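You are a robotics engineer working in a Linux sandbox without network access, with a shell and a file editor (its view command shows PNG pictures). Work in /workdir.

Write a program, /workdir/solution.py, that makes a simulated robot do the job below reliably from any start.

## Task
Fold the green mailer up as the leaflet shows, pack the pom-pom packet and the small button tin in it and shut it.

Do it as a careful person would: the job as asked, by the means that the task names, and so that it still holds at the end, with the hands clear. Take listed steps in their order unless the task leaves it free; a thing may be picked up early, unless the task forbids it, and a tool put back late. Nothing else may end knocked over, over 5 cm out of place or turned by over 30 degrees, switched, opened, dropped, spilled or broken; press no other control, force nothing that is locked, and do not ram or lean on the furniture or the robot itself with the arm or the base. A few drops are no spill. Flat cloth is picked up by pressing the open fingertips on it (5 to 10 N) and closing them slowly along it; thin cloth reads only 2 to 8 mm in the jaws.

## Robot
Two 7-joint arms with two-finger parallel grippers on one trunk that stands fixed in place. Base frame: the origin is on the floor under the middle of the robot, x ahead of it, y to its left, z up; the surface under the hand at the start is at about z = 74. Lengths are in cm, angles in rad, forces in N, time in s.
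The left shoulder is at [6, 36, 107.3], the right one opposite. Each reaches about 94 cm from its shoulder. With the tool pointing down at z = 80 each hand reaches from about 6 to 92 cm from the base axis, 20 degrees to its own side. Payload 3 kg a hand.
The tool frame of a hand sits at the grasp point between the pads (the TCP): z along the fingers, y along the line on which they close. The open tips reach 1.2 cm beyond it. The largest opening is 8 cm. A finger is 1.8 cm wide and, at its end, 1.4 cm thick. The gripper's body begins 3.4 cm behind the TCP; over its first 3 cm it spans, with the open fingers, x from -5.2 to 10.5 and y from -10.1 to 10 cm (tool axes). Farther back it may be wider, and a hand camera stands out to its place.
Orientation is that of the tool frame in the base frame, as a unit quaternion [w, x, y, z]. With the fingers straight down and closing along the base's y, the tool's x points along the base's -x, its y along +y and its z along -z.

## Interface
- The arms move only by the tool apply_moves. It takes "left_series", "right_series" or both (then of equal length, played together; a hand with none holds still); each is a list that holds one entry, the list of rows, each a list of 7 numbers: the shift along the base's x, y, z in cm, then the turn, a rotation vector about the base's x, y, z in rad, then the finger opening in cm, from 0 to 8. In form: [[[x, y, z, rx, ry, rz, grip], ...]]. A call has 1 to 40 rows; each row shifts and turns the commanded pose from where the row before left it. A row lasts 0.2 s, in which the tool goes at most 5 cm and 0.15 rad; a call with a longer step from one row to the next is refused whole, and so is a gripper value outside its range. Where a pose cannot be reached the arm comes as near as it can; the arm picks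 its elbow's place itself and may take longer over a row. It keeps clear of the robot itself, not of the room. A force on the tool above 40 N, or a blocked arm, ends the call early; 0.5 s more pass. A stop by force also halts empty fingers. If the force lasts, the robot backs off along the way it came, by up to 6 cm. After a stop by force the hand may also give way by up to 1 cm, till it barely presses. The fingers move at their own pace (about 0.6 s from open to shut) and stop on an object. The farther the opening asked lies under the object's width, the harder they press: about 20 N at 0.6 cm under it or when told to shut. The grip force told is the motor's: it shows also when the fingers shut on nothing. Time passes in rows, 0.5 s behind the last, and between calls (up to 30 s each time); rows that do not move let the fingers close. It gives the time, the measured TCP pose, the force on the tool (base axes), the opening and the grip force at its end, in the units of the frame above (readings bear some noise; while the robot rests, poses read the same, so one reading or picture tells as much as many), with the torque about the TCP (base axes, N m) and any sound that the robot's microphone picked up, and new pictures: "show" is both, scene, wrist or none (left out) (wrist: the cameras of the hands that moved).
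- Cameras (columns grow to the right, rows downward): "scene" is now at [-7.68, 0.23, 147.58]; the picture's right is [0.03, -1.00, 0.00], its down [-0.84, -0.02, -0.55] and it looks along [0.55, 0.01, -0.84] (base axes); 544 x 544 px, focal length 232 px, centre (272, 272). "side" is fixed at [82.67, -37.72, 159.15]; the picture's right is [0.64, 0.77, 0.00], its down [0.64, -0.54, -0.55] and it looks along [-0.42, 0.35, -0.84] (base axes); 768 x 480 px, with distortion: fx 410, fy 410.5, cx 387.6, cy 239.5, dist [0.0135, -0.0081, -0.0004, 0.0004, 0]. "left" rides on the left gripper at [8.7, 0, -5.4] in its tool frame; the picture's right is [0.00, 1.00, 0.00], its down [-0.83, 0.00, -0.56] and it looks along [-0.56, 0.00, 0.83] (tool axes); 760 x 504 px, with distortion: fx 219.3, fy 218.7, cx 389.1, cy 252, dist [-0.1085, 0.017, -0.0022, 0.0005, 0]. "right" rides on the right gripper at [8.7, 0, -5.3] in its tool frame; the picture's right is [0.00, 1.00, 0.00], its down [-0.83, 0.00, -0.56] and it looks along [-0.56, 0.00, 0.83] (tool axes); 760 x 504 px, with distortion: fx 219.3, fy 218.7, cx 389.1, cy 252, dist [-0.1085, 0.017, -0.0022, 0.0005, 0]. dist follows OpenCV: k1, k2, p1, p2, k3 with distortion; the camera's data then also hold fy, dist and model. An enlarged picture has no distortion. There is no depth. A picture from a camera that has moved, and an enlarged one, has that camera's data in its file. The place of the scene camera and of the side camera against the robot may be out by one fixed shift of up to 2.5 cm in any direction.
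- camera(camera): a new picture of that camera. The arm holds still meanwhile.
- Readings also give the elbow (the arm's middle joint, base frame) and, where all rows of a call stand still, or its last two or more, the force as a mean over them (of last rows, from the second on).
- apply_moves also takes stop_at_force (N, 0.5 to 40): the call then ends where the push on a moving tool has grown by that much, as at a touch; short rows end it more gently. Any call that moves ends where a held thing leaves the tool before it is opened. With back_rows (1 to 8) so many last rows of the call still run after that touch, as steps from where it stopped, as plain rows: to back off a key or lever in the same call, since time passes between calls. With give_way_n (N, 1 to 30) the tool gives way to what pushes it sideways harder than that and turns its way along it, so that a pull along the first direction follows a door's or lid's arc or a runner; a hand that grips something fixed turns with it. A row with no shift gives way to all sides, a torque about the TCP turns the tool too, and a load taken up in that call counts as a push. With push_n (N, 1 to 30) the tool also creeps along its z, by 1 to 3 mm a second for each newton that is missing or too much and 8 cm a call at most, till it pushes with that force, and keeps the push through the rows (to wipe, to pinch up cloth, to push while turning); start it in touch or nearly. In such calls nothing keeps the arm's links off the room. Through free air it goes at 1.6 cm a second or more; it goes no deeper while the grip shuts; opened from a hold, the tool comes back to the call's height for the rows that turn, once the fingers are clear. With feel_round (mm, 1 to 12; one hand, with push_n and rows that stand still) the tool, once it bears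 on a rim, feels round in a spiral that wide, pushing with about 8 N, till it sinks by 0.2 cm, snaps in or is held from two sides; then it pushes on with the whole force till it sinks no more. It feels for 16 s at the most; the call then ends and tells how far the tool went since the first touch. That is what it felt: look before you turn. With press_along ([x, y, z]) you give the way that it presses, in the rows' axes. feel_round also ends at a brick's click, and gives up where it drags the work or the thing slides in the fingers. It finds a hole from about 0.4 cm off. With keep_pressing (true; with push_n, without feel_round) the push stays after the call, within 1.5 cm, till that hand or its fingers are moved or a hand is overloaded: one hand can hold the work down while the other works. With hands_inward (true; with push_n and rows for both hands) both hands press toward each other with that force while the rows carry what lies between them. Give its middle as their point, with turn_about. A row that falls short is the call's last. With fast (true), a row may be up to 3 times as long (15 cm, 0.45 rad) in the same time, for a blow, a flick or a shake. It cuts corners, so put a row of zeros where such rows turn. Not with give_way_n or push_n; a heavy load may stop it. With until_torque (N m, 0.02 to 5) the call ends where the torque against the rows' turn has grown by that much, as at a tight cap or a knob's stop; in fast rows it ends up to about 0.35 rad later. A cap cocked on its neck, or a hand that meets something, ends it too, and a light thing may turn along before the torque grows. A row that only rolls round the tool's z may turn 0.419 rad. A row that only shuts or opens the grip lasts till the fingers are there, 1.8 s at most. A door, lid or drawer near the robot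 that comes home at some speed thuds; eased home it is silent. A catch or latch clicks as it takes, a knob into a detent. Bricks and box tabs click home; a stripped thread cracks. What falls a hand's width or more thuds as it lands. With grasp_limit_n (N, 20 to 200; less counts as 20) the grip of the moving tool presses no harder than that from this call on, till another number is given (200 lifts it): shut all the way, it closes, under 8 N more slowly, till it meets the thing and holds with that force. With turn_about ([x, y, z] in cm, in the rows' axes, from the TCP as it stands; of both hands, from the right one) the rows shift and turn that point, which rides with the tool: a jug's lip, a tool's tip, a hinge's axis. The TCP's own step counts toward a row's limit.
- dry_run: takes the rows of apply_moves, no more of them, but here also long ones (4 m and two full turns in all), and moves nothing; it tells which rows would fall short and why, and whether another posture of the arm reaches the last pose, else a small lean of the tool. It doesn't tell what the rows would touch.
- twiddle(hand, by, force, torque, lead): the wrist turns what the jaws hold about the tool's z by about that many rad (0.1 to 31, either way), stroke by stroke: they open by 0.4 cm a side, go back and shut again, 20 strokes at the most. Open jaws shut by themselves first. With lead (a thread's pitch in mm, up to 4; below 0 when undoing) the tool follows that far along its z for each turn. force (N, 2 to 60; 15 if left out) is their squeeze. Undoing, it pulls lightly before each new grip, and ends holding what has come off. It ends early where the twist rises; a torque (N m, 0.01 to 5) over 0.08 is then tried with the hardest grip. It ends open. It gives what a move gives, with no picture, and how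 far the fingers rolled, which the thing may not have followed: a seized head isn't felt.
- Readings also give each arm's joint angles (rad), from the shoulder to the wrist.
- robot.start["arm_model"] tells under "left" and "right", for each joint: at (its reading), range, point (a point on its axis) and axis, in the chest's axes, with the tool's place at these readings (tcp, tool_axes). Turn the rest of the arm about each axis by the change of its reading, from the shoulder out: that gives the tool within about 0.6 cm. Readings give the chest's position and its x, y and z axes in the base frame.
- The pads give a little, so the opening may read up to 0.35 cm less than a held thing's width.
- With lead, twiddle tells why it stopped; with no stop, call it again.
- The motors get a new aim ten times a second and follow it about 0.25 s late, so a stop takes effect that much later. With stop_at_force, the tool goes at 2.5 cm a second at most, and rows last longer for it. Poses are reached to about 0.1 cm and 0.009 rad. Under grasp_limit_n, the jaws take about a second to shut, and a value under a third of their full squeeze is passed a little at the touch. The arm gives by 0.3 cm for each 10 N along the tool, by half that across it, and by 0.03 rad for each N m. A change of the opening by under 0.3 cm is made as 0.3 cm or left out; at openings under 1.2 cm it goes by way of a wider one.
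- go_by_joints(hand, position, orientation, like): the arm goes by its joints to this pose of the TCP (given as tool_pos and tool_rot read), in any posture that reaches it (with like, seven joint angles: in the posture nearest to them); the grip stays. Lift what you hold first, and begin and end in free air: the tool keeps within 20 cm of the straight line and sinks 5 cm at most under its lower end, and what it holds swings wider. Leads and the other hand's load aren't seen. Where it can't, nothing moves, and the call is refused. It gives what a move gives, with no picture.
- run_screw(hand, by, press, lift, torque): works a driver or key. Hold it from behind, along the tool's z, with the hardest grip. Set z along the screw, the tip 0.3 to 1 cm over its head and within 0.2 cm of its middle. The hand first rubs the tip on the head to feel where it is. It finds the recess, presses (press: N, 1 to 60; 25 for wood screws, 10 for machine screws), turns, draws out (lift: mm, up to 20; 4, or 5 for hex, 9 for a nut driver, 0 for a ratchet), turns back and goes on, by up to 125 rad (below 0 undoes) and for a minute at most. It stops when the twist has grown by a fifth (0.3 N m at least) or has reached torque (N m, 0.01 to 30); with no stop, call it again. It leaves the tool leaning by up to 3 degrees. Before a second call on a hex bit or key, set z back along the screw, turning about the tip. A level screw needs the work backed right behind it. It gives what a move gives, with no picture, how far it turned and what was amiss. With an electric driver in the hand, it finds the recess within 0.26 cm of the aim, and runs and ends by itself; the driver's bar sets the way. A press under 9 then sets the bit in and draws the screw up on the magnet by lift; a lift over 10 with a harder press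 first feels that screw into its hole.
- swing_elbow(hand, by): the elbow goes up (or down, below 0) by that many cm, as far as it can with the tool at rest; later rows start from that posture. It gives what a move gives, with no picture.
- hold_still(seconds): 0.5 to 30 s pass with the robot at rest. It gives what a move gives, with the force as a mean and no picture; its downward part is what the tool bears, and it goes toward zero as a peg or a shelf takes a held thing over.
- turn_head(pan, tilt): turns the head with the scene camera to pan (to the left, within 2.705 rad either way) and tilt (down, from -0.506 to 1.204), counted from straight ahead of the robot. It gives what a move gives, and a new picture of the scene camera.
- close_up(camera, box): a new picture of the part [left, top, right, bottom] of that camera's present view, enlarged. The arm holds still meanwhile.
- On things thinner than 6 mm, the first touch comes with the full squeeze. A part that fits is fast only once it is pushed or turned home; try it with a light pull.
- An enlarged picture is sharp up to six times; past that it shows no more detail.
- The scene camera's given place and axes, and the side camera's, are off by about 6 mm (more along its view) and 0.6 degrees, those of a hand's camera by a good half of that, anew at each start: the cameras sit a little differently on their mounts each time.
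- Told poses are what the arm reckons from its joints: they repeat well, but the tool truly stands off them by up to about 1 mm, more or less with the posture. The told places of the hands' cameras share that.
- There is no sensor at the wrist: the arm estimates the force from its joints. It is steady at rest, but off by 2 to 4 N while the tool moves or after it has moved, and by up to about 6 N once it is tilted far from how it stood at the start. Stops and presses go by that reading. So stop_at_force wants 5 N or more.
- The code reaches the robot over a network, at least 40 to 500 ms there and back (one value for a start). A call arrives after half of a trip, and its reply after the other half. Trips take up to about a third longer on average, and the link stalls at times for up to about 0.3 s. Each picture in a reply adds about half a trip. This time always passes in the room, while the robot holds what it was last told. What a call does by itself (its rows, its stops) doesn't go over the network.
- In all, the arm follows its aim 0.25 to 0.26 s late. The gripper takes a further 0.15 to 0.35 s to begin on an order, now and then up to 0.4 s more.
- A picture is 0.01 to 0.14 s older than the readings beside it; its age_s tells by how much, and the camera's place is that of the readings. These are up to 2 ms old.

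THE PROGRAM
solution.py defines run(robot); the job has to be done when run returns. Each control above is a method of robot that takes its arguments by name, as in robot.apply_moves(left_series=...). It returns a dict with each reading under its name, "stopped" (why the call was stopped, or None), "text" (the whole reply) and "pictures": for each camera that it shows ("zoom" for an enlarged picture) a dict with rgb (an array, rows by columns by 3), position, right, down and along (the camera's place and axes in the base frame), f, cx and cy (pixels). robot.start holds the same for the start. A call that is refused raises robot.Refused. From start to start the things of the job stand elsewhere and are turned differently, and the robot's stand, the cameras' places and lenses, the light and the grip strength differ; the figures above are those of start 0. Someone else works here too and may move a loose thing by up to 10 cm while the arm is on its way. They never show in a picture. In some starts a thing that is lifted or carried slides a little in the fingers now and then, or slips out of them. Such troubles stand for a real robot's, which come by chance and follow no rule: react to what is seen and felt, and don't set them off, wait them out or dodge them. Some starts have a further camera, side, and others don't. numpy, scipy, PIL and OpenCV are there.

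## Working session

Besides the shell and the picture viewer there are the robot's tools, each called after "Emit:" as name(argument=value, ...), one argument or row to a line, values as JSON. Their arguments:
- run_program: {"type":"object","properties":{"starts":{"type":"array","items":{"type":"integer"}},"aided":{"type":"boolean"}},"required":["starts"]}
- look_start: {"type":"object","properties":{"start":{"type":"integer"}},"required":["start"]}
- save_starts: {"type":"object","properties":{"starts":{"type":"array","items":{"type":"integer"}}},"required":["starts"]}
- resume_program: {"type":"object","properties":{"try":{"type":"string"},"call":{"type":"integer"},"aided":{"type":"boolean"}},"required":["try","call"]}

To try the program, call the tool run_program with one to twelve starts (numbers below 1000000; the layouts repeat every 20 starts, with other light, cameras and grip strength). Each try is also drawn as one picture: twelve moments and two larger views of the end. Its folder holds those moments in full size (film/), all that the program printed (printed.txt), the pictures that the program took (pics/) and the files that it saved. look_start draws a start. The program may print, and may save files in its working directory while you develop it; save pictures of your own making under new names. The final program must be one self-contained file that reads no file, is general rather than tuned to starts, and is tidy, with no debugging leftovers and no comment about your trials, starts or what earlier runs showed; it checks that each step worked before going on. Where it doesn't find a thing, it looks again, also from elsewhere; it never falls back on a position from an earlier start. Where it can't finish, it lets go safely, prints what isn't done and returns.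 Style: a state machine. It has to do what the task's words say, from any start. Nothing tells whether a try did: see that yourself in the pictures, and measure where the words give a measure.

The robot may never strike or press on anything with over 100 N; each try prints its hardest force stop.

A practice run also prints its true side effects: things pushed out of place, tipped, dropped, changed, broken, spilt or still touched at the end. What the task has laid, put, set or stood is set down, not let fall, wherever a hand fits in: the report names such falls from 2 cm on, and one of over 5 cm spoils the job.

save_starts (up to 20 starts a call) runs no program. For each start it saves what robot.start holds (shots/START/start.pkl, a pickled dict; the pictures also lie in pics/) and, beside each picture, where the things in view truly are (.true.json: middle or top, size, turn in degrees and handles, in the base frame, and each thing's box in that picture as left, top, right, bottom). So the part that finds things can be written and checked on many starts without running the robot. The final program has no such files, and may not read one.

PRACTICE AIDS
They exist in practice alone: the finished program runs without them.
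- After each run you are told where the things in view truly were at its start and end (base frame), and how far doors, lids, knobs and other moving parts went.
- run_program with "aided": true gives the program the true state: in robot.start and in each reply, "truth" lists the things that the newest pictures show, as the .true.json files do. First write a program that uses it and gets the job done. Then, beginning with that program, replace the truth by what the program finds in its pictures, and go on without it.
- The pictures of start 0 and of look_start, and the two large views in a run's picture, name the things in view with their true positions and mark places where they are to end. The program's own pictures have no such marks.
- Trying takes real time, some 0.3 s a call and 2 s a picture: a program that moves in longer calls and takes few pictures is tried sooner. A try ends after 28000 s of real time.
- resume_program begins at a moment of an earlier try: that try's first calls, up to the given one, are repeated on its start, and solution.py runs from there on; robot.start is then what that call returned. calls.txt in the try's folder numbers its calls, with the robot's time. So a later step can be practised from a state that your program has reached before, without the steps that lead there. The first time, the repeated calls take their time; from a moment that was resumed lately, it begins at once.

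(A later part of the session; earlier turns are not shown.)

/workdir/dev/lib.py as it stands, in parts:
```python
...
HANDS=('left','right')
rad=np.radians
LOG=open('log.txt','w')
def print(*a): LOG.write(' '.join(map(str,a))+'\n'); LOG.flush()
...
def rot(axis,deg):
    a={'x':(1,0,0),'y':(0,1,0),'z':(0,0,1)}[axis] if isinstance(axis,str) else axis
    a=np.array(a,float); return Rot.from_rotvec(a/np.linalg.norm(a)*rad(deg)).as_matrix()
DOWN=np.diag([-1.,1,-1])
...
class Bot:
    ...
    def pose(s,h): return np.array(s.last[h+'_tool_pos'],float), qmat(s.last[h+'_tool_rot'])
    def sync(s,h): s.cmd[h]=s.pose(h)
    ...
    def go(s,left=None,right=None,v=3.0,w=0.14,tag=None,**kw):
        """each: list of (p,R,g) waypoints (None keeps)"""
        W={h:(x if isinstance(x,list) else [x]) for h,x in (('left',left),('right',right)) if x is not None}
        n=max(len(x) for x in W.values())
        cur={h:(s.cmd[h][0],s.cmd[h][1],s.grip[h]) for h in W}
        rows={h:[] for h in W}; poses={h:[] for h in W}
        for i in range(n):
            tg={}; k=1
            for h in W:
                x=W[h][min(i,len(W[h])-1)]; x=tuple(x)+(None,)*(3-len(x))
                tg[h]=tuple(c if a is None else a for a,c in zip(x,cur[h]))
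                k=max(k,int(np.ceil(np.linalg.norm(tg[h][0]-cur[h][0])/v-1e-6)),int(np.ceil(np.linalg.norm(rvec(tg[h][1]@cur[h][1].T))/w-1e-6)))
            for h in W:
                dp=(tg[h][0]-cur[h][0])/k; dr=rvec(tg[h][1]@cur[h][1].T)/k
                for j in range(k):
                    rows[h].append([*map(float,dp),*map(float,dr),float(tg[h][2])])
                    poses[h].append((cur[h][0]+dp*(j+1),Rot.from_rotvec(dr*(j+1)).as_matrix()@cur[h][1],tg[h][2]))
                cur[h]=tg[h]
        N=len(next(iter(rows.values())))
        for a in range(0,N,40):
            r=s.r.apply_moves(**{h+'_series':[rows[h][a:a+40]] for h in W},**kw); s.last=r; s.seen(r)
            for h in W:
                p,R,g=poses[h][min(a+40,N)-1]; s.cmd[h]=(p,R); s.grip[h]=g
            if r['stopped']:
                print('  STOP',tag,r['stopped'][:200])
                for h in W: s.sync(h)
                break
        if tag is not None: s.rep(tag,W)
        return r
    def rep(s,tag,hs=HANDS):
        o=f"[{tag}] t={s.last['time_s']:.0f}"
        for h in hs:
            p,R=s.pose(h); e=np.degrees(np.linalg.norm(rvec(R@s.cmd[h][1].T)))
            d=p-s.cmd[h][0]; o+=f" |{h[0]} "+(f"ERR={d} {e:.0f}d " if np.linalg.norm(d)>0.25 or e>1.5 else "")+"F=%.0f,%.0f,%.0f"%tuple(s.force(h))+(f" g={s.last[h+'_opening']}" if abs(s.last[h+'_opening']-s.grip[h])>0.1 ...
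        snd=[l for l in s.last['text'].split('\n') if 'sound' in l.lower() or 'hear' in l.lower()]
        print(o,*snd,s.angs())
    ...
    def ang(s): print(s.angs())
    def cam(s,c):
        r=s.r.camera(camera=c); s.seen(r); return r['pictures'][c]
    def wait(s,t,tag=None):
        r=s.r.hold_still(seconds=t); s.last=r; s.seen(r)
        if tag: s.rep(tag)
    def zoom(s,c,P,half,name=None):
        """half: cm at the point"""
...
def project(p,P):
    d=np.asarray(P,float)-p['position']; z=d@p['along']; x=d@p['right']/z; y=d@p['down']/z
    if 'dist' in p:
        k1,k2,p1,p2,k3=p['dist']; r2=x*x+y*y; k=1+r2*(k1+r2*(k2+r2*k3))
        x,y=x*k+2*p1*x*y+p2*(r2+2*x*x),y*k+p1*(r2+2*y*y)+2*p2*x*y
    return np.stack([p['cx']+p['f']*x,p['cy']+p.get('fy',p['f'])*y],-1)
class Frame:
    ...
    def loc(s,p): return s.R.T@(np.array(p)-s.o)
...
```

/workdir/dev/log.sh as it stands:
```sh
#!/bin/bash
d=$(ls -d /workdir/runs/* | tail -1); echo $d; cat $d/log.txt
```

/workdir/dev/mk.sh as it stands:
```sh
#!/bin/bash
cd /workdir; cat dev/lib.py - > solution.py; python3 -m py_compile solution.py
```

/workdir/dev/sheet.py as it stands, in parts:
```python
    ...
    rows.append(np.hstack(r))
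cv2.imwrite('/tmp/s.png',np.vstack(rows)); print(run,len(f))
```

```bash
cd /workdir; python3 - <<'E'
s=open('/workdir/dev/lib.py').read()
s=s.replace("""                for h in W: s.sync(h)
""","""                for h in (HANDS if 'limit' in r['stopped'] else W): s.sync(h)
""")
s=s.replace("LOG=open('log.txt','w')","LOG=open('log.txt' if __name__!='lib' else '/dev/stdout','w')")
s+='''
def unproject(p,uv,z):
    uv=np.atleast_2d(np.array(uv,float)); x=(uv[:,0]-p['cx'])/p['f']; y=(uv[:,1]-p['cy'])/p.get('fy',p['f'])
    if 'dist' in p:
        q=cv2.undistortPointsIter(np.stack([x,y],-1)[:,None],np.eye(3),np.array(p['dist'],float),None,None,(3,40,1e-7))[:,0]; x,y=q.T
    d=p['along']+x[:,None]*p['right']+y[:,None]*p['down']
    return p['position']+d*((z-p['position'][2])/d[:,2])[:,None]
def loadpic(f):
    p={k:(np.array(v) if isinstance(v,list) else v) for k,v in json.load(open(f[:-3]+'json')).items()}; p['rgb']=cv2.imread(f)[...,::-1].copy(); return p
'''
open('/workdir/dev/lib.py','w').write(s)
E
cd dev; python3 - <<'E'
from lib import *
import lib
ims=[]
for s in range(20):
    p=loadpic(f'../shots/{s}/pics/000_scene.png')
    X,Y=np.meshgrid(np.arange(105,10,-0.4),np.arange(80,-70,-0.4),indexing='ij')
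    uv=project(p,np.stack([X,Y,X*0+74],-1)).astype(np.float32)
    w=cv2.remap(p['rgb'][...,::-1].copy(),uv[...,0],uv[...,1],cv2.INTER_LINEAR)
    for x in (20,30,40,50): cv2.line(w,(0,int((105-x)/0.4)),(8,int((105-x)/0.4)),(0,255,255),1)
    cv2.circle(w,(200,int((105-20)/0.4)),2,(0,255,255),-1)
    cv2.putText(w,str(s),(4,20),0,0.7,(0,0,255),2); ims.append(w)
cv2.imwrite('/tmp/s.png',np.vstack([np.hstack(ims[i:i+4]) for i in range(0,20,4)]))
p=loadpic('../runs/002_start17/pics/008_zoom.png'); print(unproject(p,[[20,489],[520,488]],74))
E
```

```text
[[ 29.22  19.51  74.  ]
 [ 29.4  -27.13  74.  ]]
```

View /tmp/s.png

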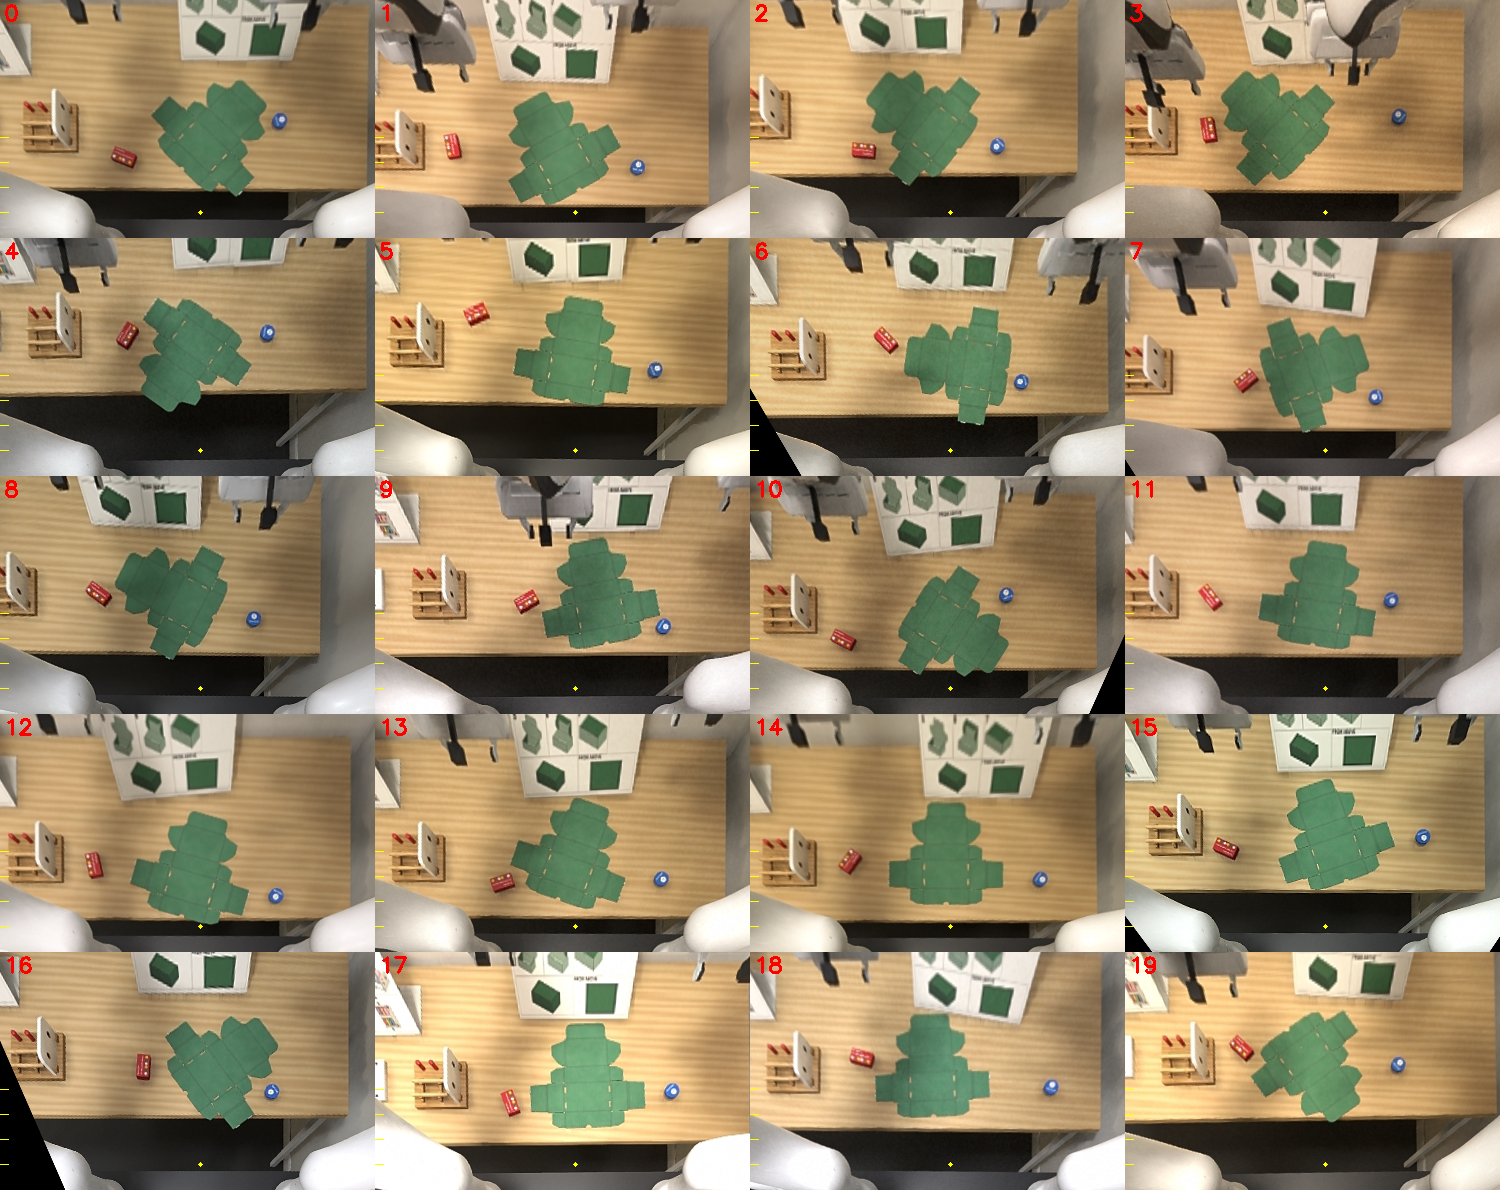

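```bash
cd /workdir; dev/mk.sh <<'E'
def run(robot):
    b=Bot(robot); M=Frame(45.9,-4.6,1.45); b.watch=('front',)
    RH=rot('y',25)@DOWN
    b.go(left=M.at((3.5,0,3),RH,g=8),right=M.at((-22,-15,14),DOWN,g=0),tag='a')
    b.go(left=M.at((3.5,0,1.0),RH),v=1)
    b.go(left=M.at((3.5,0,0.45),RH),v=0.2,tag='hold')
    M=Frame(36,-4.6,1.45)
    b.go(left=M.at((3.5,0,0.45),RH),v=0.5,tag='drag')
    b.go(left=M.at((3.5,0,1.2),RH),v=0.5)
    b.cam('side'); m=b.T['green mailer']; M=Frame(*m['centre'][:2],m['yaw']+90.3)
    b.go(left=M.at((4,3,1.2),RH),v=1)
    b.go(left=M.at((4,3,0.35),RH),v=0.2,tag='hold')
    R,tip=rot('y',-25)@DOWN,(-0.9,0,0)
    b.go(right=[M.at((-14,-4,5),R,tip=tip),M.at((-13,-4,0),R,tip=tip)],v=2)
    b.go(right=M.at((-11.6,-4,0),R,tip=tip),v=0.3,tag='touch')
    for a in (3,6,10,15,20,30):
        b.go(right=M.at((-5.65-5.9*np.cos(rad(a)),-4,5.9*np.sin(rad(a))),R,tip=tip),v=0.4,tag=f'a{a}')
    b.zoom('side',M.p(-8,-3,3),12)
    b.go(right=M.at((-14,-4,2),R,tip=tip),v=1,tag='back'); b.wait(3,'w')
    tip=(-0.9,0,1.2)
    def at(a,r=5.2,off=0.15): return M.at((-5.65-r*np.cos(rad(a))-off*np.sin(rad(a)),-4,0.15+r*np.sin(rad(a))-off*np.cos(rad(a))),R,tip=tip)
    b.go(right=[M.at((-13,-4,-0.3),R,tip=tip),at(-3,5.6)],v=0.5)
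    a0=0
    for a in (45,60,90,110):
        b.go(right=[at(x,5.6 if x<60 else 5.0) for x in range(a0,a+1,5)],v=0.6,tag=f'fold{a}')
        b.zoom('side',M.p(-6,-3,3),12)
        a0=max(0,a-55)
        b.go(right=[at(x,5.6 if x<60 else 5.0) for x in range(a,a0-1,-5)],v=0.6,tag=f'rel{a0}'); b.wait(3,'w')
    b.wait(30,'w')
E
```

```text
(no output)
```

Emit:
run_program(
  starts=[17],
  aided=true,
)

```text
start 17: the program ran to its end; ended at 103 s after 38 calls; force stops 0; side effects: kit mailer is still touched; picture: runs/011_start17/film.png
truly, at the start (base frame, cm): green mailer middle [45.9, -4.6, 74.1], turned -89.0 degrees; pom-pom packet middle [43.1, 25.4, 74.9], turned 20.0 degrees; green mailer inside top [46.3, -4.6, 74.3], turned -89.0 degrees; small button tin middle [46.8, -37.0, 74.9], turned -46.0 degrees; green mailer left lid wing middle [63.1, 6.3, 74.1], turned to 0.0 degrees (shut 90.0, open 0.0); green mailer left back ear middle [54.3, 7.1, 74.1], turned to 0.0 degrees (shut 90.0, open 0.0); green mailer left inner wall middle [45.4, 14.8, 74.1], turned to 0.0 degrees (shut 90.0, open 0.0); green mailer left wall top middle [45.5, 11.4, 74.1], turned to 0.0 degrees (shut 90.0, open 0.0); mailer leaflet middle [86.0, 0.5, 87.3], turned -91.0 degrees; green mailer left outer wall middle [45.6, 7.9, 74.1], turned to -0.0 degrees (shut 90.0, open 0.0); green mailer right inner wall middle [46.4, -24.0, 74.1], turned to 0.0 degrees (shut 90.0, open 0.0); end board middle [50.5, 45.3, 79.1], turned -90.0 degrees; green mailer right wall top middle [46.3, -20.6, 74.1], turned to 0.0 degrees (shut 90.0, open 0.0); green mailer lid middle [63.3, -4.2, 74.1], turned to -0.0 degrees (shut 90.0, open 0.0); green mailer tuck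 flap middle [71.6, -4.0, 74.1], turned to -0.0 degrees (shut 90.0, open 0.0); green mailer right outer wall middle [46.2, -17.1, 74.1], turned to -0.0 degrees (shut 90.0, open 0.0)
truly, at the end (base frame, cm): green mailer middle [41.0, -4.8, 74.1], turned -87.0 degrees; pom-pom packet middle [43.1, 25.4, 74.9], turned 20.0 degrees; green mailer inside top [41.4, -4.8, 74.3], turned -87.0 degrees; small button tin middle [46.8, -37.0, 74.9], turned -46.0 degrees; green mailer back wall middle [49.8, -4.3, 74.1], turned to 0.0 degrees (shut 90.0, open 0.0); green mailer front wall middle [32.3, -5.2, 74.2], turned to -0.0 degrees (shut 90.0, open 0.0); green mailer right front ear middle [32.9, -16.7, 74.2], turned to 0.1 degrees (shut 90.0, open 0.0); green mailer left back ear middle [49.1, 7.1, 74.2], turned to 0.0 degrees (shut 90.0, open 0.0); green mailer left outer wall middle [40.4, 7.7, 74.2], turned to 0.1 degrees (shut 90.0, open 0.0); green mailer right outer wall middle [41.6, -17.3, 74.2], turned to 0.0 degrees (shut 90.0, open 0.0); green mailer lid middle [58.5, -3.9, 74.2], turned to -0.0 degrees (shut 90.0, open 0.0); green mailer left wall top middle [40.3, 11.2, 74.2], turned to -0.0 degrees (shut 90.0, open 0.0); green mailer right back ear middle [50.2, -15.8, 74.2], turned to 0.0 degrees (shut 90.0, open 0.0); green mailer left front ear middle [31.8, 6.3, 74.2], turned to 0.0 degrees (shut 90.0, open 0.0); green mailer left lid wing middle [58.0, 6.6, 74.2], turned to 0.0 degrees (shut 90.0, open 0.0); green mailer right wall top middle [41.8, -20.7, 74.2], turned to -0.0 degrees (shut 90.0, open 0.0)
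truly, parts that move: green mailer left lid wing turns from 90 (shut) to 0 (open) degrees: 0 at the start, 0 to 0.1 on the way, 0 at the end; green mailer left back ear turns from 90 (shut) to 0 (open) degrees: 0 at the start, 0 to 0 on the way, 0 at the end; green mailer left inner wall turns from 90 (shut) to 0 (open) degrees: 0 at the start, 0 to 0 on the way, 0 at the end; green mailer left wall top turns from 90 (shut) to 0 (open) degrees: 0 at the start, 0 to 0 on the way, -0 at the end; green mailer left outer wall turns from 90 (shut) to 0 (open) degrees: -0 at the start, -0 to 0.2 on the way, 0.1 at the end; green mailer right inner wall turns from 90 (shut) to 0 (open) degrees: 0 at the start, 0 to 0 on the way, 0 at the end; green mailer right wall top turns from 90 (shut) to 0 (open) degrees: 0 at the start, 0 to 0 on the way, -0 at the end; green mailer lid turns from 90 (shut) to 0 (open) degrees: -0 at the start, -0 to -0 on the way, -0 at the end
```

```bash
cd /workdir; dev/log.sh
```

```text
/workdir/runs/011_start17
[a] t=4 |l F=-2,-2,1 |r ERR=[ 2.07 -0.79  1.58] 0d F=-1,1,-0 || [45.9, -4.6, 74.1] -89 0 front=0
[hold] t=6 |l F=-2,-1,7 || [45.9, -4.6, 74.1] -89 0 front=-0
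[drag] t=10 |l ERR=[ 0.21 -0.02  0.21] 0d F=2,-2,9 || [40.1, -4.9, 74.1] -89 0 front=0
[hold] t=15 |l ERR=[ 0.12 -0.07  0.33] 0d F=-2,1,10 || [40.1, -5.0, 74.1] -89 0 front=0
[touch] t=19 |r ERR=[ 1.74 -0.86  2.03] 1d F=-12,-3,16 || [41.1, -4.7, 74.2] -87 0 front=-0
[a3] t=20 |r ERR=[ 1.79 -0.84  1.75] 1d F=-11,-4,10 || [41.2, -4.7, 74.2] -87 0 front=-0
[a6] t=20 |r ERR=[ 2.07 -0.75  1.53] 0d F=-0,-0,1 || [41.1, -4.7, 74.1] -87 0 front=-0
[a10] t=21 |r ERR=[ 2.   -0.73  1.56] 0d F=-0,1,-2 || [41.1, -4.7, 74.1] -87 0 front=0
[a15] t=22 |r ERR=[ 2.04 -0.79  1.55] 0d F=1,1,-1 || [41.1, -4.7, 74.1] -87 0 front=0
[a20] t=23 |r ERR=[ 2.12 -0.78  1.53] 0d F=0,-1,0 || [41.1, -4.7, 74.1] -87 0 front=0
[a30] t=24 |r ERR=[ 2.05 -0.76  1.62] 0d F=-0,-1,0 || [41.1, -4.7, 74.1] -87 0 front=0
[back] t=26 |r ERR=[ 2.01 -0.8   1.55] 0d F=0,2,0 || [41.1, -4.7, 74.1] -87 0 front=0
[w] t=30 |l ERR=[ 0.3  -0.06  0.3 ] 0d F=-0,-0,9 |r ERR=[ 2.02 -0.79  1.55] 0d F=0,2,0 || [41.1, -4.7, 74.1] -87 0 front=0
[fold45] t=34 |r ERR=[ 2.06 -0.83  1.54] 1d F=-1,0,-2 || [41.1, -4.8, 74.1] -87 0 front=0
[rel0] t=37 |r ERR=[ 2.05 -0.8   1.52] 0d F=1,0,1 || [41.1, -4.8, 74.1] -87 0 front=0
[w] t=40 |l ERR=[ 0.28 -0.07  0.3 ] 0d F=-0,-0,9 |r ERR=[ 2.03 -0.8   1.57] 0d F=1,0,1 || [41.1, -4.8, 74.1] -87 0 front=0
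[fold60] t=44 |r ERR=[ 1.98 -0.83  1.57] 0d F=1,-1,1 || [41.1, -4.8, 74.1] -87 0 front=0
[rel5] t=47 |r ERR=[ 2.06 -0.81  1.57] 0d F=-1,-1,1 || [41.0, -4.8, 74.1] -87 0 front=0
[w] t=50 |l ERR=[ 0.28 -0.07  0.3 ] 0d F=-1,-1,9 |r ERR=[ 2.04 -0.81  1.58] 0d F=-1,-1,1 || [41.0, -4.8, 74.1] -87 0 front=0
[fold90] t=55 |r ERR=[ 2.04 -0.82  1.58] 0d F=-2,-1,-2 || [41.0, -4.8, 74.1] -87 0 front=0
[rel35] t=58 |r ERR=[ 2.01 -0.81  1.57] 0d F=1,-0,-0 || [41.0, -4.8, 74.1] -87 0 front=0
[w] t=62 |l ERR=[ 0.27 -0.08  0.3 ] 0d F=-1,-1,9 |r ERR=[ 2.01 -0.81  1.59] 0d F=1,-0,-0 || [41.0, -4.8, 74.1] -87 0 front=0
[fold110] t=66 |r ERR=[ 2.03 -0.84  1.58] 1d F=-0,-0,1 || [41.0, -4.8, 74.1] -87 0 front=0
[rel55] t=69 |r ERR=[ 2.04 -0.8   1.54] 0d F=1,0,1 || [41.0, -4.8, 74.1] -87 0 front=0
[w] t=72 |l ERR=[ 0.26 -0.08  0.3 ] 0d F=-1,-1,9 |r ERR=[ 2.05 -0.79  1.55] 0d F=1,0,1 || [41.0, -4.8, 74.1] -87 0 front=-0
[w] t=103 |l ERR=[ 0.25 -0.09  0.3 ] 0d F=-1,-1,9 |r ERR=[ 2.05 -0.79  1.55] 0d F=1,0,1 || [41.0, -4.8, 74.1] -87 0 front=-0
```

```bash
cd /workdir; python3 - <<'E'
s=open('/workdir/dev/lib.py').read()
s=s.replace("""            if r['stopped']:
""","""            ex=[l for l in r['text'].split('\\n') if not l.startswith(('time_s','left_','right_','chest','head','left joints','right joints'))]
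            if ex and not r['stopped']: print('  NOTE',tag,' / '.join(ex)[:420])
            if r['stopped']:
""")
open('/workdir/dev/lib.py','w').write(s)
E
dev/mk.sh <<'E'
def run(robot):
    b=Bot(robot); M=Frame(45.9,-4.6,1.45); b.watch=('front',)
    RH=rot('z',90)@DOWN
    b.go(right=M.at((-22,-15,14),DOWN,g=0),tag='a'); print(b.last['text']); b.sync('right')
    b.go(right=M.at((0,-35,20),DOWN,g=8),left=M.at((0,0,3),RH,g=8),tag='a')
    b.go(left=M.at((0,0,0.7),RH),v=1)
    b.go(left=M.at((0,0,0.12),RH),v=0.2,tag='hold')
    b.go(left=M.at((6,0,0.12),RH),v=0.5,tag='drag')
    b.go(left=M.at((0,0,0.12),RH),v=0.5,tag='drag')
    b.go(left=M.at((0,0,0.12),rot('z',-20)@RH),v=0.5,w=0.05,tag='turn')
    b.go(left=M.at((0,0,0.12),RH),v=0.5,w=0.05,tag='turn')
    b.go(left=M.at((0,0,1.2),RH),v=1)
    def tipat(tip): return M.loc(b.pose('right')[0]+b.pose('right')[1]@np.array(tip))
    RH=rot('z',-90)@DOWN
    R,tip=rot('y',-3)@rot('x',15)@rot('z',90)@DOWN,(0.9,4,1.2)
    b.go(left=M.at((0,5,3),RH),tag='turned')
    for depth,v in ((0.7,0.6),(1.0,0.3)):
        b.cam('side'); m=b.T['green mailer']; M=Frame(*m['centre'][:2],m['yaw']+90.3)
        b.go(left=M.at((0,4,0.7),RH),v=1)
        b.go(left=M.at((0,4,0.0),RH),v=0.2,tag='hold')
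        b.go(right=M.at((-13,-6,1.5),R,tip=tip,g=8),tag='near')
        b.go(right=M.at((-12.4,-6,0.12),R,tip=tip),v=0.15,tag='down'); print(tipat(tip))
        L=6.22-depth
        b.go(right=M.at((-5.65-L,-6,0.12),R,tip=tip),v=0.2,tag='push'); print(tipat(tip)); b.rep('both')
        for aa in ((2,),(4,),(8,12),(16,20,25),(30,35)):
            b.go(right=[M.at((-5.65+depth-6.22*np.cos(rad(a)),-6,0.12+6.22*np.sin(rad(a))),R,tip=tip) for a in aa],v=v,tag=f'a{aa}'); print(tipat(tip))
        b.go(right=M.at((-13,-6,4),R,tip=tip),v=1,tag='back');b.go(right=M.at((-13,-6,8),R,tip=tip),left=M.at((0,4,1.0),RH),v=1,tag='back')
        b.wait(3,'w')
        if b.T['green mailer front wall']['now']>3: break
E
```

```text
(no output)
```

Emit:
run_program(
  starts=[17],
  aided=true,
)

```text
start 17: the program ran to its end; ended at 69 s after 38 calls; force stops 0; side effects: none; picture: runs/012_start17/film.png
truly, at the start (base frame, cm): green mailer middle [45.9, -4.6, 74.1], turned -89.0 degrees; pom-pom packet middle [43.1, 25.4, 74.9], turned 20.0 degrees; green mailer inside top [46.3, -4.6, 74.3], turned -89.0 degrees; small button tin middle [46.8, -37.0, 74.9], turned -46.0 degrees; green mailer left lid wing middle [63.1, 6.3, 74.1], turned to 0.0 degrees (shut 90.0, open 0.0); green mailer left back ear middle [54.3, 7.1, 74.1], turned to 0.0 degrees (shut 90.0, open 0.0); green mailer left inner wall middle [45.4, 14.8, 74.1], turned to 0.0 degrees (shut 90.0, open 0.0); green mailer left wall top middle [45.5, 11.4, 74.1], turned to 0.0 degrees (shut 90.0, open 0.0); mailer leaflet middle [86.0, 0.5, 87.3], turned -91.0 degrees; green mailer left outer wall middle [45.6, 7.9, 74.1], turned to -0.0 degrees (shut 90.0, open 0.0); green mailer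 right inner wall middle [46.4, -24.0, 74.1], turned to 0.0 degrees (shut 90.0, open 0.0); end board middle [50.5, 45.3, 79.1], turned -90.0 degrees; green mailer right wall top middle [46.3, -20.6, 74.1], turned to 0.0 degrees (shut 90.0, open 0.0); green mailer lid middle [63.3, -4.2, 74.1], turned to -0.0 degrees (shut 90.0, open 0.0); green mailer tuck flap middle [71.6, -4.0, 74.1], turned to -0.0 degrees (shut 90.0, open 0.0); green mailer right outer wall middle [46.2, -17.1, 74.1], turned to -0.0 degrees (shut 90.0, open 0.0)
truly, at the end (base frame, cm): green mailer middle [47.5, -4.6, 74.1], turned -84.0 degrees; pom-pom packet middle [43.1, 25.4, 74.9], turned 20.0 degrees; green mailer inside top [47.9, -4.5, 74.3], turned -84.0 degrees; small button tin middle [46.8, -37.0, 74.9], turned -46.0 degrees; green mailer left outer wall middle [46.1, 7.9, 74.2], turned to 0.0 degrees (shut 90.0, open 0.0); green mailer front wall middle [38.7, -5.5, 74.2], turned to 0.1 degrees (shut 90.0, open 0.0); green mailer back wall middle [56.2, -3.6, 74.1], turned to 0.0 degrees (shut 90.0, open 0.0); green mailer left front ear middle [37.6, 5.9, 74.2], turned to 0.0 degrees (shut 90.0, open 0.0); green mailer right front ear middle [40.1, -17.0, 74.2], turned to 0.0 degrees (shut 90.0, open 0.0); green mailer left back ear middle [54.8, 7.8, 74.2], turned to 0.0 degrees (shut 90.0, open 0.0); green mailer left wall top middle [45.7, 11.3, 74.2], turned to -0.0 degrees (shut 90.0, open 0.0); green mailer left inner wall middle [45.3, 14.7, 74.2], turned to -0.0 degrees (shut 90.0, open 0.0); green mailer right outer wall middle [48.9, -17.0, 74.2], turned to 0.0 degrees (shut 90.0, open 0.0); green mailer right wall top middle [49.3, -20.4, 74.2], turned to -0.0 degrees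 (shut 90.0, open 0.0); green mailer right back ear middle [57.4, -15.0, 74.2], turned to 0.0 degrees (shut 90.0, open 0.0); green mailer lid middle [64.8, -2.6, 74.2], turned to 0.0 degrees (shut 90.0, open 0.0)
truly, parts that move: green mailer left lid wing turns from 90 (shut) to 0 (open) degrees: 0 at the start, 0 to 0 on the way, 0 at the end; green mailer left back ear turns from 90 (shut) to 0 (open) degrees: 0 at the start, 0 to 0 on the way, 0 at the end; green mailer left inner wall turns from 90 (shut) to 0 (open) degrees: 0 at the start, 0 to 0 on the way, -0 at the end; green mailer left wall top turns from 90 (shut) to 0 (open) degrees: 0 at the start, 0 to 0 on the way, -0 at the end; green mailer left outer wall turns from 90 (shut) to 0 (open) degrees: -0 at the start, -0 to -0 on the way, 0 at the end; green mailer right inner wall turns from 90 (shut) to 0 (open) degrees: 0 at the start, 0 to 0 on the way, -0 at the end; green mailer right wall top turns from 90 (shut) to 0 (open) degrees: 0 at the start, 0 to 0 on the way, -0 at the end; green mailer lid turns from 90 (shut) to 0 (open) degrees: -0 at the start, -0 to -0 on the way, 0 at the end
```

```bash
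cd /workdir; dev/log.sh
```

```text
/workdir/runs/012_start17
  NOTE a right hand out of reach, approached as far as the arm can: row 11 (row 11: joint 2, 4 at its end (1 is at the shoulder); short by 2.9 cm and 0.0 rad)
[a] t=3 |r ERR=[ 2.25 -0.93  1.62] 0d F=-1,1,-0 || [45.9, -4.6, 74.1] -89 0 front=0
time_s: 3.3
left_tool_pos: [64.8, 21.29, 97.61]
left_tool_rot: [0.0, 0.0, 1.0, 0.0]
left_contact_force: [-1.8, -1.0, 1.0]
left_ft_torque: [0.11, -0.13, -0.02]
left_opening: 7.99
left_grip_force: 0.1
left_joint angles: [0.185, 0.274, 0.063, 1.962, -0.023, 0.908, 0.26]
left_elbow: [22.1, 32.5, 135.5]
right_tool_pos: [26.54, -21.08, 90.82]
right_tool_rot: [-0.001, -0.012, 1.0, -0.002]
right_contact_force: [-0.9, 0.6, -0.3]
right_ft_torque: [-0.11, -0.23, 0.03]
right_opening: 0.0
right_grip_force: 31.7
right_joint angles: [-0.367, -1.723, 1.405, 3.032, 1.417, 1.74, -0.281]
right_elbow: [-20.4, -17.08, 103.91]
right hand out of reach, approached as far as the arm can: row 11 (row 11: joint 2, 4 at its end (1 is at the shoulder); short by 2.9 cm and 0.0 rad)
right joints allow a turn about the tool's z of: [2.269, -3.316]
chest position: [0.0, -0.0, 107.28]
chest axes: [[1.0, 0.0, 0.0], [0.0, 1.0, 0.0], [0.0, 0.0, 1.0]]
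head pan, tilt: [0.002, 1.124]
[a] t=7 |l F=1,1,1 |r F=0,0,1 || [45.9, -4.6, 74.1] -89 0 front=0
[hold] t=10 |l F=-2,0,5 || [45.9, -4.6, 74.1] -89 0 front=0
[drag] t=12 |l F=-4,0,6 || [47.1, -4.7, 74.1] -88 0 front=0
[drag] t=15 |l F=0,-0,4 || [46.2, -4.9, 74.1] -89 0 front=0
[turn] t=17 |l F=-2,-0,3 || [46.2, -4.8, 74.1] -89 0 front=0
[turn] t=19 |l F=-1,-1,5 || [46.3, -4.8, 74.1] -89 0 front=0
[turned] t=26 |l F=-1,-2,2 || [46.3, -4.8, 74.1] -89 0 front=0
[hold] t=28 |l ERR=[-0.03  0.02  0.31] 0d F=-2,-0,6 || [46.3, -4.8, 74.1] -89 0 front=0
[near] t=32 |r F=1,0,1 || [46.3, -4.8, 74.1] -89 0 front=0
[down] t=35 |r F=1,0,2 || [46.3, -4.8, 74.1] -89 0 front=0
[-12.5   -5.83   0.12]
[push] t=37 |r F=-2,2,2 || [46.7, -4.7, 74.1] -87 0 front=0
[-11.29  -5.89   0.11]
[both] t=37 |l ERR=[0.   0.02 0.31] 0d F=1,-0,7 |r F=-2,2,2 || [46.7, -4.7, 74.1] -87 0 front=0
[a(2,)] t=38 |r F=-1,3,-1 || [46.8, -4.7, 74.1] -86 0 front=0
[-11.21  -5.89   0.34]
[a(4,)] t=38 |r F=1,3,-1 || [46.8, -4.7, 74.1] -86 0 front=0
[-11.19  -5.88   0.53]
[a(8, 12)] t=40 |r F=-0,2,0 || [46.8, -4.7, 74.1] -86 0 front=0
[-11.13  -5.86   1.41]
[a(16, 20, 25)] t=41 |r F=-0,1,0 || [46.8, -4.7, 74.1] -86 0 front=0
[-10.7   -5.92   2.77]
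[a(30, 35)] t=42 |r F=1,1,1 || [46.8, -4.7, 74.1] -86 0 front=0
[-10.1   -5.95   3.66]
[back] t=43 |r F=0,1,2 || [46.8, -4.7, 74.1] -86 0 front=0
[back] t=44 |l F=-1,-2,0 |r F=1,1,1 || [46.8, -4.7, 74.1] -86 0 front=0
[w] t=48 |l F=-1,-2,1 |r F=2,1,1 || [46.8, -4.7, 74.1] -86 0 front=0
[hold] t=50 |l ERR=[-0.    0.05  0.31] 0d F=-2,2,8 || [46.8, -4.7, 74.1] -86 0 front=0
[near] t=51 |r F=-0,0,1 || [46.8, -4.7, 74.1] -86 0 front=0
[down] t=54 |r F=1,2,4 || [46.8, -4.7, 74.1] -86 0 front=0
[-12.49  -5.9    0.1 ]
[push] t=56 |r F=-3,-0,2 || [47.5, -4.6, 74.1] -84 0 front=0
[-11.02  -5.97   0.08]
[both] t=56 |l ERR=[0.09 0.04 0.31] 0d F=2,-1,8 |r F=-3,-0,2 || [47.5, -4.6, 74.1] -84 0 front=0
[a(2,)] t=57 |r F=-2,1,1 || [47.5, -4.6, 74.1] -84 0 front=0
[-11.    -5.94   0.22]
[a(4,)] t=58 |r F=0,1,1 || [47.5, -4.6, 74.1] -84 0 front=0
[-11.01  -6.06   0.47]
[a(8, 12)] t=60 |r F=-1,0,0 || [47.5, -4.6, 74.1] -84 0 front=0
[-10.89  -6.07   1.33]
[a(16, 20, 25)] t=62 |r F=-1,1,0 || [47.5, -4.6, 74.1] -84 0 front=0
[-10.45  -6.08   2.65]
[a(30, 35)] t=63 |r F=1,1,2 || [47.5, -4.6, 74.1] -84 0 front=0
[-9.89 -5.99  3.61]
[back] t=64 |r F=-1,0,0 || [47.5, -4.6, 74.1] -84 0 front=0
[back] t=66 |l F=-1,0,1 |r F=1,1,1 || [47.5, -4.6, 74.1] -84 0 front=0
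[w] t=69 |l F=-1,0,1 |r F=1,2,1 || [47.5, -4.6, 74.1] -84 0 front=0
```

```bash
cd /workdir; python3 - <<'E'
s=open('/workdir/dev/lib.py').read()
s=s.replace("""            if ex and not r['stopped']: print('  NOTE',tag,' / '.join(ex)[:420])
""","""            if ex and not r['stopped']: print('  NOTE',tag,' / '.join(ex)[:300])
            for h in W:
                if h+' hand out of reach' in r['text']: s.sync(h)
""")
open('/workdir/dev/lib.py','w').write(s)
E
dev/mk.sh <<'E'
def run(robot):
    b=Bot(robot); M=Frame(50.7,2.2,-9); b.watch=('front',)
    def two(M,x,z): return dict(left=M.at((x,19.5,z),DOWN,g=0),right=M.at((x,-19.5,z),DOWN,g=0))
    b.go(**two(M,7.5,2),tag='a'); b.go(**two(M,7.5,0.1),v=0.3); b.go(**two(M,6.2,0.1),v=0.3)
    M=Frame(45.5,2.2,0)
    b.go(**two(M,6.2,0.1),v=0.4,w=0.02,tag='pushed')
    b.go(**two(M,7,0.1),v=0.4); b.go(**two(M,7,10))
    RH=rot('y',25)@DOWN
    b.go(left=M.at((4,3,5),RH,g=8),right=M.at((-14,-12,8),DOWN,g=0),tag='a')
    b.cam('side'); m=b.T['green mailer']; M=Frame(*m['centre'][:2],m['yaw']+90)
    b.go(left=M.at((4,3,1.2),RH),v=1)
    b.go(left=M.at((4,3,0.3),RH),v=0.2,tag='hold')
    R,tip=rot('y',-25)@DOWN,(-0.9,0,0)
    b.go(right=[M.at((-14,-4,5),R,tip=tip),M.at((-13,-4,0),R,tip=tip)],v=2)
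    b.go(right=M.at((-11.6,-4,0),R,tip=tip),v=0.3,tag='touch')
    for a in (3,6,10,15,20,30):
        b.go(right=M.at((-5.65-5.7*np.cos(rad(a)),-4,5.7*np.sin(rad(a))),R,tip=tip),v=0.4,tag=f'a{a}')
    b.zoom('side',M.p(-8,-3,3),12)
    b.go(right=M.at((-14,-4,2),R,tip=tip),v=1,tag='back'); b.wait(3,'w')
    tip=(-0.9,0,1.2)
    def at(a,r=5.2,off=0.15): return M.at((-5.65-r*np.cos(rad(a))-off*np.sin(rad(a)),-4,0.15+r*np.sin(rad(a))-off*np.cos(rad(a))),R,tip=tip)
    b.go(right=[M.at((-13,-4,-0.3),R,tip=tip),at(-3,5.6)],v=0.5)
    a0=0
    for a in (45,60,90,110):
        b.go(right=[at(x,5.6 if x<60 else 5.0) for x in range(a0,a+1,5)],v=0.6,tag=f'fold{a}')
        b.zoom('side',M.p(-6,-3,3),12)
        a0=max(0,a-65)
        b.go(right=[at(x,5.6 if x<60 else 5.0) for x in range(a,a0-1,-5)],v=0.6,tag=f'rel{a0}'); b.wait(3,'w')
    b.wait(30,'w')
E
```

```text
(no output)
```

Emit:
run_program(
  starts=[5],
  aided=true,
)

```text
start 5: the program ran to its end; ended at 125 s after 40 calls; force stops 0; side effects: kit mailer is still touched; picture: runs/013_start5/film.png
truly, at the start (base frame, cm): green mailer middle [50.7, 2.2, 74.1], turned -99.0 degrees; pom-pom packet middle [71.7, 39.3, 74.9], turned -65.0 degrees; green mailer inside top [51.1, 2.1, 74.3], turned -99.0 degrees; small button tin middle [50.3, -29.6, 74.9], turned 24.0 degrees; green mailer left inner wall middle [53.8, 21.3, 74.1], turned to 0.0 degrees (shut 90.0, open 0.0); green mailer left wall top middle [53.2, 17.9, 74.1], turned to 0.0 degrees (shut 90.0, open 0.0); green mailer left outer wall middle [52.7, 14.5, 74.1], turned to -0.0 degrees (shut 90.0, open 0.0); green mailer left back ear middle [61.1, 12.1, 74.1], turned to 0.0 degrees (shut 90.0, open 0.0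); green mailer right inner wall middle [47.5, -17.0, 74.1], turned to 0.0 degrees (shut 90.0, open 0.0); green mailer right wall top middle [48.1, -13.6, 74.1], turned to 0.0 degrees (shut 90.0, open 0.0); green mailer left lid wing middle [69.6, 9.7, 74.1], turned to 0.0 degrees (shut 90.0, open 0.0); green mailer right back ear middle [57.4, -10.6, 74.1], turned to 0.0 degrees (shut 90.0, open 0.0); green mailer right outer wall middle [48.6, -10.2, 74.1], turned to -0.0 degrees (shut 90.0, open 0.0); green mailer left front ear middle [44.0, 14.9, 74.1], turned to -0.0 degrees (shut 90.0, open 0.0); end board middle [60.5, 55.3, 79.1], turned -90.0 degrees; green mailer right lid wing middle [66.2, -11.1, 74.1], turned to 0.0 degrees (shut 90.0, open 0.0)
truly, at the end (base frame, cm): green mailer middle [46.3, 1.5, 74.1], turned -87.0 degrees; pom-pom packet middle [71.7, 39.3, 74.9], turned -65.0 degrees; green mailer inside top [46.7, 1.5, 74.3], turned -87.0 degrees; small button tin middle [50.3, -29.6, 74.9], turned 24.0 degrees; green mailer back wall middle [55.1, 2.0, 74.1], turned to 0.0 degrees (shut 90.0, open 0.0); green mailer front wall middle [37.7, 1.1, 75.2], turned to 19.7 degrees (shut 90.0, open 0.0); green mailer right front ear middle [38.4, -10.4, 75.2], turned to -0.0 degrees (shut 90.0, open 0.0); green mailer left back ear middle [54.3, 13.5, 74.2], turned to 0.1 degrees (shut 90.0, open 0.0); green mailer left outer wall middle [45.6, 14.0, 74.2], turned to 0.7 degrees (shut 90.0, open 0.0); green mailer left wall top middle [45.5, 17.5, 74.2], turned to -0.0 degrees (shut 90.0, open 0.0); green mailer lid middle [63.7, 2.4, 74.2], turned to 0.0 degrees (shut 90.0, open 0.0); green mailer left front ear middle [37.2, 12.6, 75.2], turned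 to -0.0 degrees (shut 90.0, open 0.0); green mailer right back ear middle [55.5, -9.5, 74.2], turned to 0.0 degrees (shut 90.0, open 0.0); green mailer left lid wing middle [63.2, 12.9, 74.2], turned to 0.0 degrees (shut 90.0, open 0.0); green mailer right outer wall middle [46.9, -11.0, 74.2], turned to 0.6 degrees (shut 90.0, open 0.0); green mailer left inner wall middle [45.3, 20.9, 74.3], turned to 0.0 degrees (shut 90.0, open 0.0)
truly, parts that move: green mailer left inner wall turns from 90 (shut) to 0 (open) degrees: 0 at the start, 0 to 0 on the way, 0 at the end; green mailer left wall top turns from 90 (shut) to 0 (open) degrees: 0 at the start, 0 to 0 on the way, -0 at the end; green mailer left outer wall turns from 90 (shut) to 0 (open) degrees: -0 at the start, -0 to 1.3 on the way, 0.7 at the end; green mailer left back ear turns from 90 (shut) to 0 (open) degrees: 0 at the start, 0 to 0.1 on the way, 0.1 at the end; green mailer right inner wall turns from 90 (shut) to 0 (open) degrees: 0 at the start, 0 to 0 on the way, 0 at the end; green mailer right wall top turns from 90 (shut) to 0 (open) degrees: 0 at the start, 0 to 0 on the way, -0 at the end; green mailer left lid wing turns from 90 (shut) to 0 (open) degrees: 0 at the start, 0 to 0.1 on the way, 0 at the end; green mailer right back ear turns from 90 (shut) to 0 (open) degrees: 0 at the start, 0 to 0 on the way, 0 at the end
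```

```bash
cd /workdir; dev/log.sh
```

```text
/workdir/runs/013_start5
[a] t=3 |l F=1,1,-0 |r F=-0,-1,-0 || [50.7, 2.2, 74.1] -99 0 
[pushed] t=12 |l F=2,0,-1 |r F=2,0,-2 || [45.5, 1.7, 74.2] -90 0 
[a] t=18 |l F=1,-1,-1 |r F=0,-0,-2 || [45.5, 1.7, 74.2] -90 0 front=-0
[hold] t=23 |l ERR=[0.   0.12 0.39] 0d F=-2,4,11 || [45.5, 1.7, 74.1] -90 0 front=-0
[touch] t=28 |r F=-5,-2,-2 || [45.7, 1.7, 74.2] -90 0 front=0
[a3] t=29 |r F=-6,-1,-3 || [45.9, 1.7, 74.2] -89 1 front=2
[a6] t=30 |r F=-6,-3,-2 || [45.9, 1.7, 74.3] -89 1 back=1 front=2
[a10] t=31 |r F=-6,-2,-2 || [46.0, 1.7, 74.4] -89 3 back=2 front=3
[a15] t=32 |r F=-6,-3,-2 || [46.0, 1.7, 74.5] -89 4 back=4 front=4
[a20] t=34 |r ERR=[-0.24 -0.17 -0.03] 0d F=-8,-3,-3 || [46.0, 1.7, 74.6] -89 5 back=5 front=5
[a30] t=35 |r ERR=[-0.32 -0.21  0.01] 0d F=-10,-3,-2 || [46.2, 1.7, 74.8] -89 7 back=7 front=8 Lo=1
[back] t=38 |r F=1,-0,-2 || [46.0, 1.7, 74.1] -89 0 front=1
[w] t=42 |l ERR=[0.28 0.13 0.41] 0d F=4,0,8 |r F=1,-0,-2 || [46.0, 1.7, 74.1] -89 0 front=1
[fold45] t=47 |r ERR=[-0.32 -0.17  0.13] 0d F=-12,-5,-1 || [46.4, 1.6, 75.2] -88 10 back=10 front=14 Lo=1 Ro=1
[rel0] t=51 |r F=-1,-1,-2 || [46.1, 1.6, 74.2] -88 0 front=2 Lo=1 Ro=1
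[w] t=55 |l ERR=[0.31 0.12 0.42] 0d F=4,0,9 |r F=-2,-2,-2 || [46.1, 1.6, 74.2] -88 0 front=2 Lo=1 Ro=1
[fold60] t=59 |r F=-4,-2,-1 || [46.5, 1.6, 74.5] -87 4 back=4 front=44 Lo=1 Ro=1
[rel0] t=63 |r F=-1,-2,-2 || [46.3, 1.5, 74.1] -87 0 front=20
[w] t=67 |l ERR=[0.28 0.1  0.41] 0d F=4,2,7 |r F=-1,-2,-2 || [46.3, 1.5, 74.1] -87 0 front=20
[fold90] t=72 |r F=-0,-1,-2 || [46.3, 1.5, 74.1] -87 0 front=20
[rel25] t=77 |r F=0,1,-2 || [46.3, 1.5, 74.1] -87 0 front=20
[w] t=81 |l ERR=[0.27 0.09 0.41] 0d F=4,2,8 |r F=-0,0,-2 || [46.3, 1.5, 74.1] -87 0 front=20
[fold110] t=85 |r F=-1,1,-1 || [46.3, 1.5, 74.1] -87 0 front=20
[rel45] t=90 |r F=1,0,-1 || [46.3, 1.5, 74.1] -87 0 front=20
[w] t=94 |l ERR=[0.25 0.09 0.41] 0d F=3,2,7 |r F=1,0,-1 || [46.3, 1.5, 74.1] -87 0 front=20
[w] t=125 |l ERR=[0.21 0.08 0.4 ] 0d F=3,2,8 |r F=1,0,-1 || [46.3, 1.5, 74.1] -87 0 front=20
```

```bash
cd /workdir; tail -3 runs/013*/calls.txt; dev/mk.sh <<'E'
def run(robot):
    b=Bot(robot); b.watch=('front',)
    RH=rot('y',25)@DOWN
    M=Frame(46.3,1.5,3)
    R,tip=rot('y',-20)@DOWN,(-0.9,0,1.2)
    b.go(right=[M.at((-9,-4,8),R,tip=tip),M.at((-14,-4,8),R,tip=tip)],left=M.at((4,3,2),RH),tag='a')
    b.go(left=M.at((3.5,4,1.2),rot('y',35)@DOWN,g=8),v=1)
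    b.go(left=M.at((3.5,4,0.35),rot('y',35)@DOWN),v=0.2,tag='hold')
    def at(a,r=5.0,off=0.15): return M.at((-5.65-r*np.cos(rad(a))-off*np.sin(rad(a)),-5,0.15+r*np.sin(rad(a))-off*np.cos(rad(a))),R,tip=tip if a<105 else (0,0,1.45))
    b.go(right=[M.at((-14,-5,1),R,tip=tip),at(8)],v=1)
    a0=10
    for a in (65,90,90,105,120,135,150):
        b.go(right=[at(x) for x in range(a0,a+1,5)],v=0.6,tag=f'fold{a}')
        if a in(90,135): b.zoom('side',M.p(-6,-3,3),12)
        a0=max(10,a-70)
        b.go(right=[at(x) for x in range(a,a0-1,-5)],v=0.6,tag=f'rel{a0}'); b.wait(3); b.ang()
    b.wait(30,'w');b.wait(30,'w')
E
```

```text
38 89.9 s apply_moves
39 94.0 s hold_still
40 124.9 s hold_still
```

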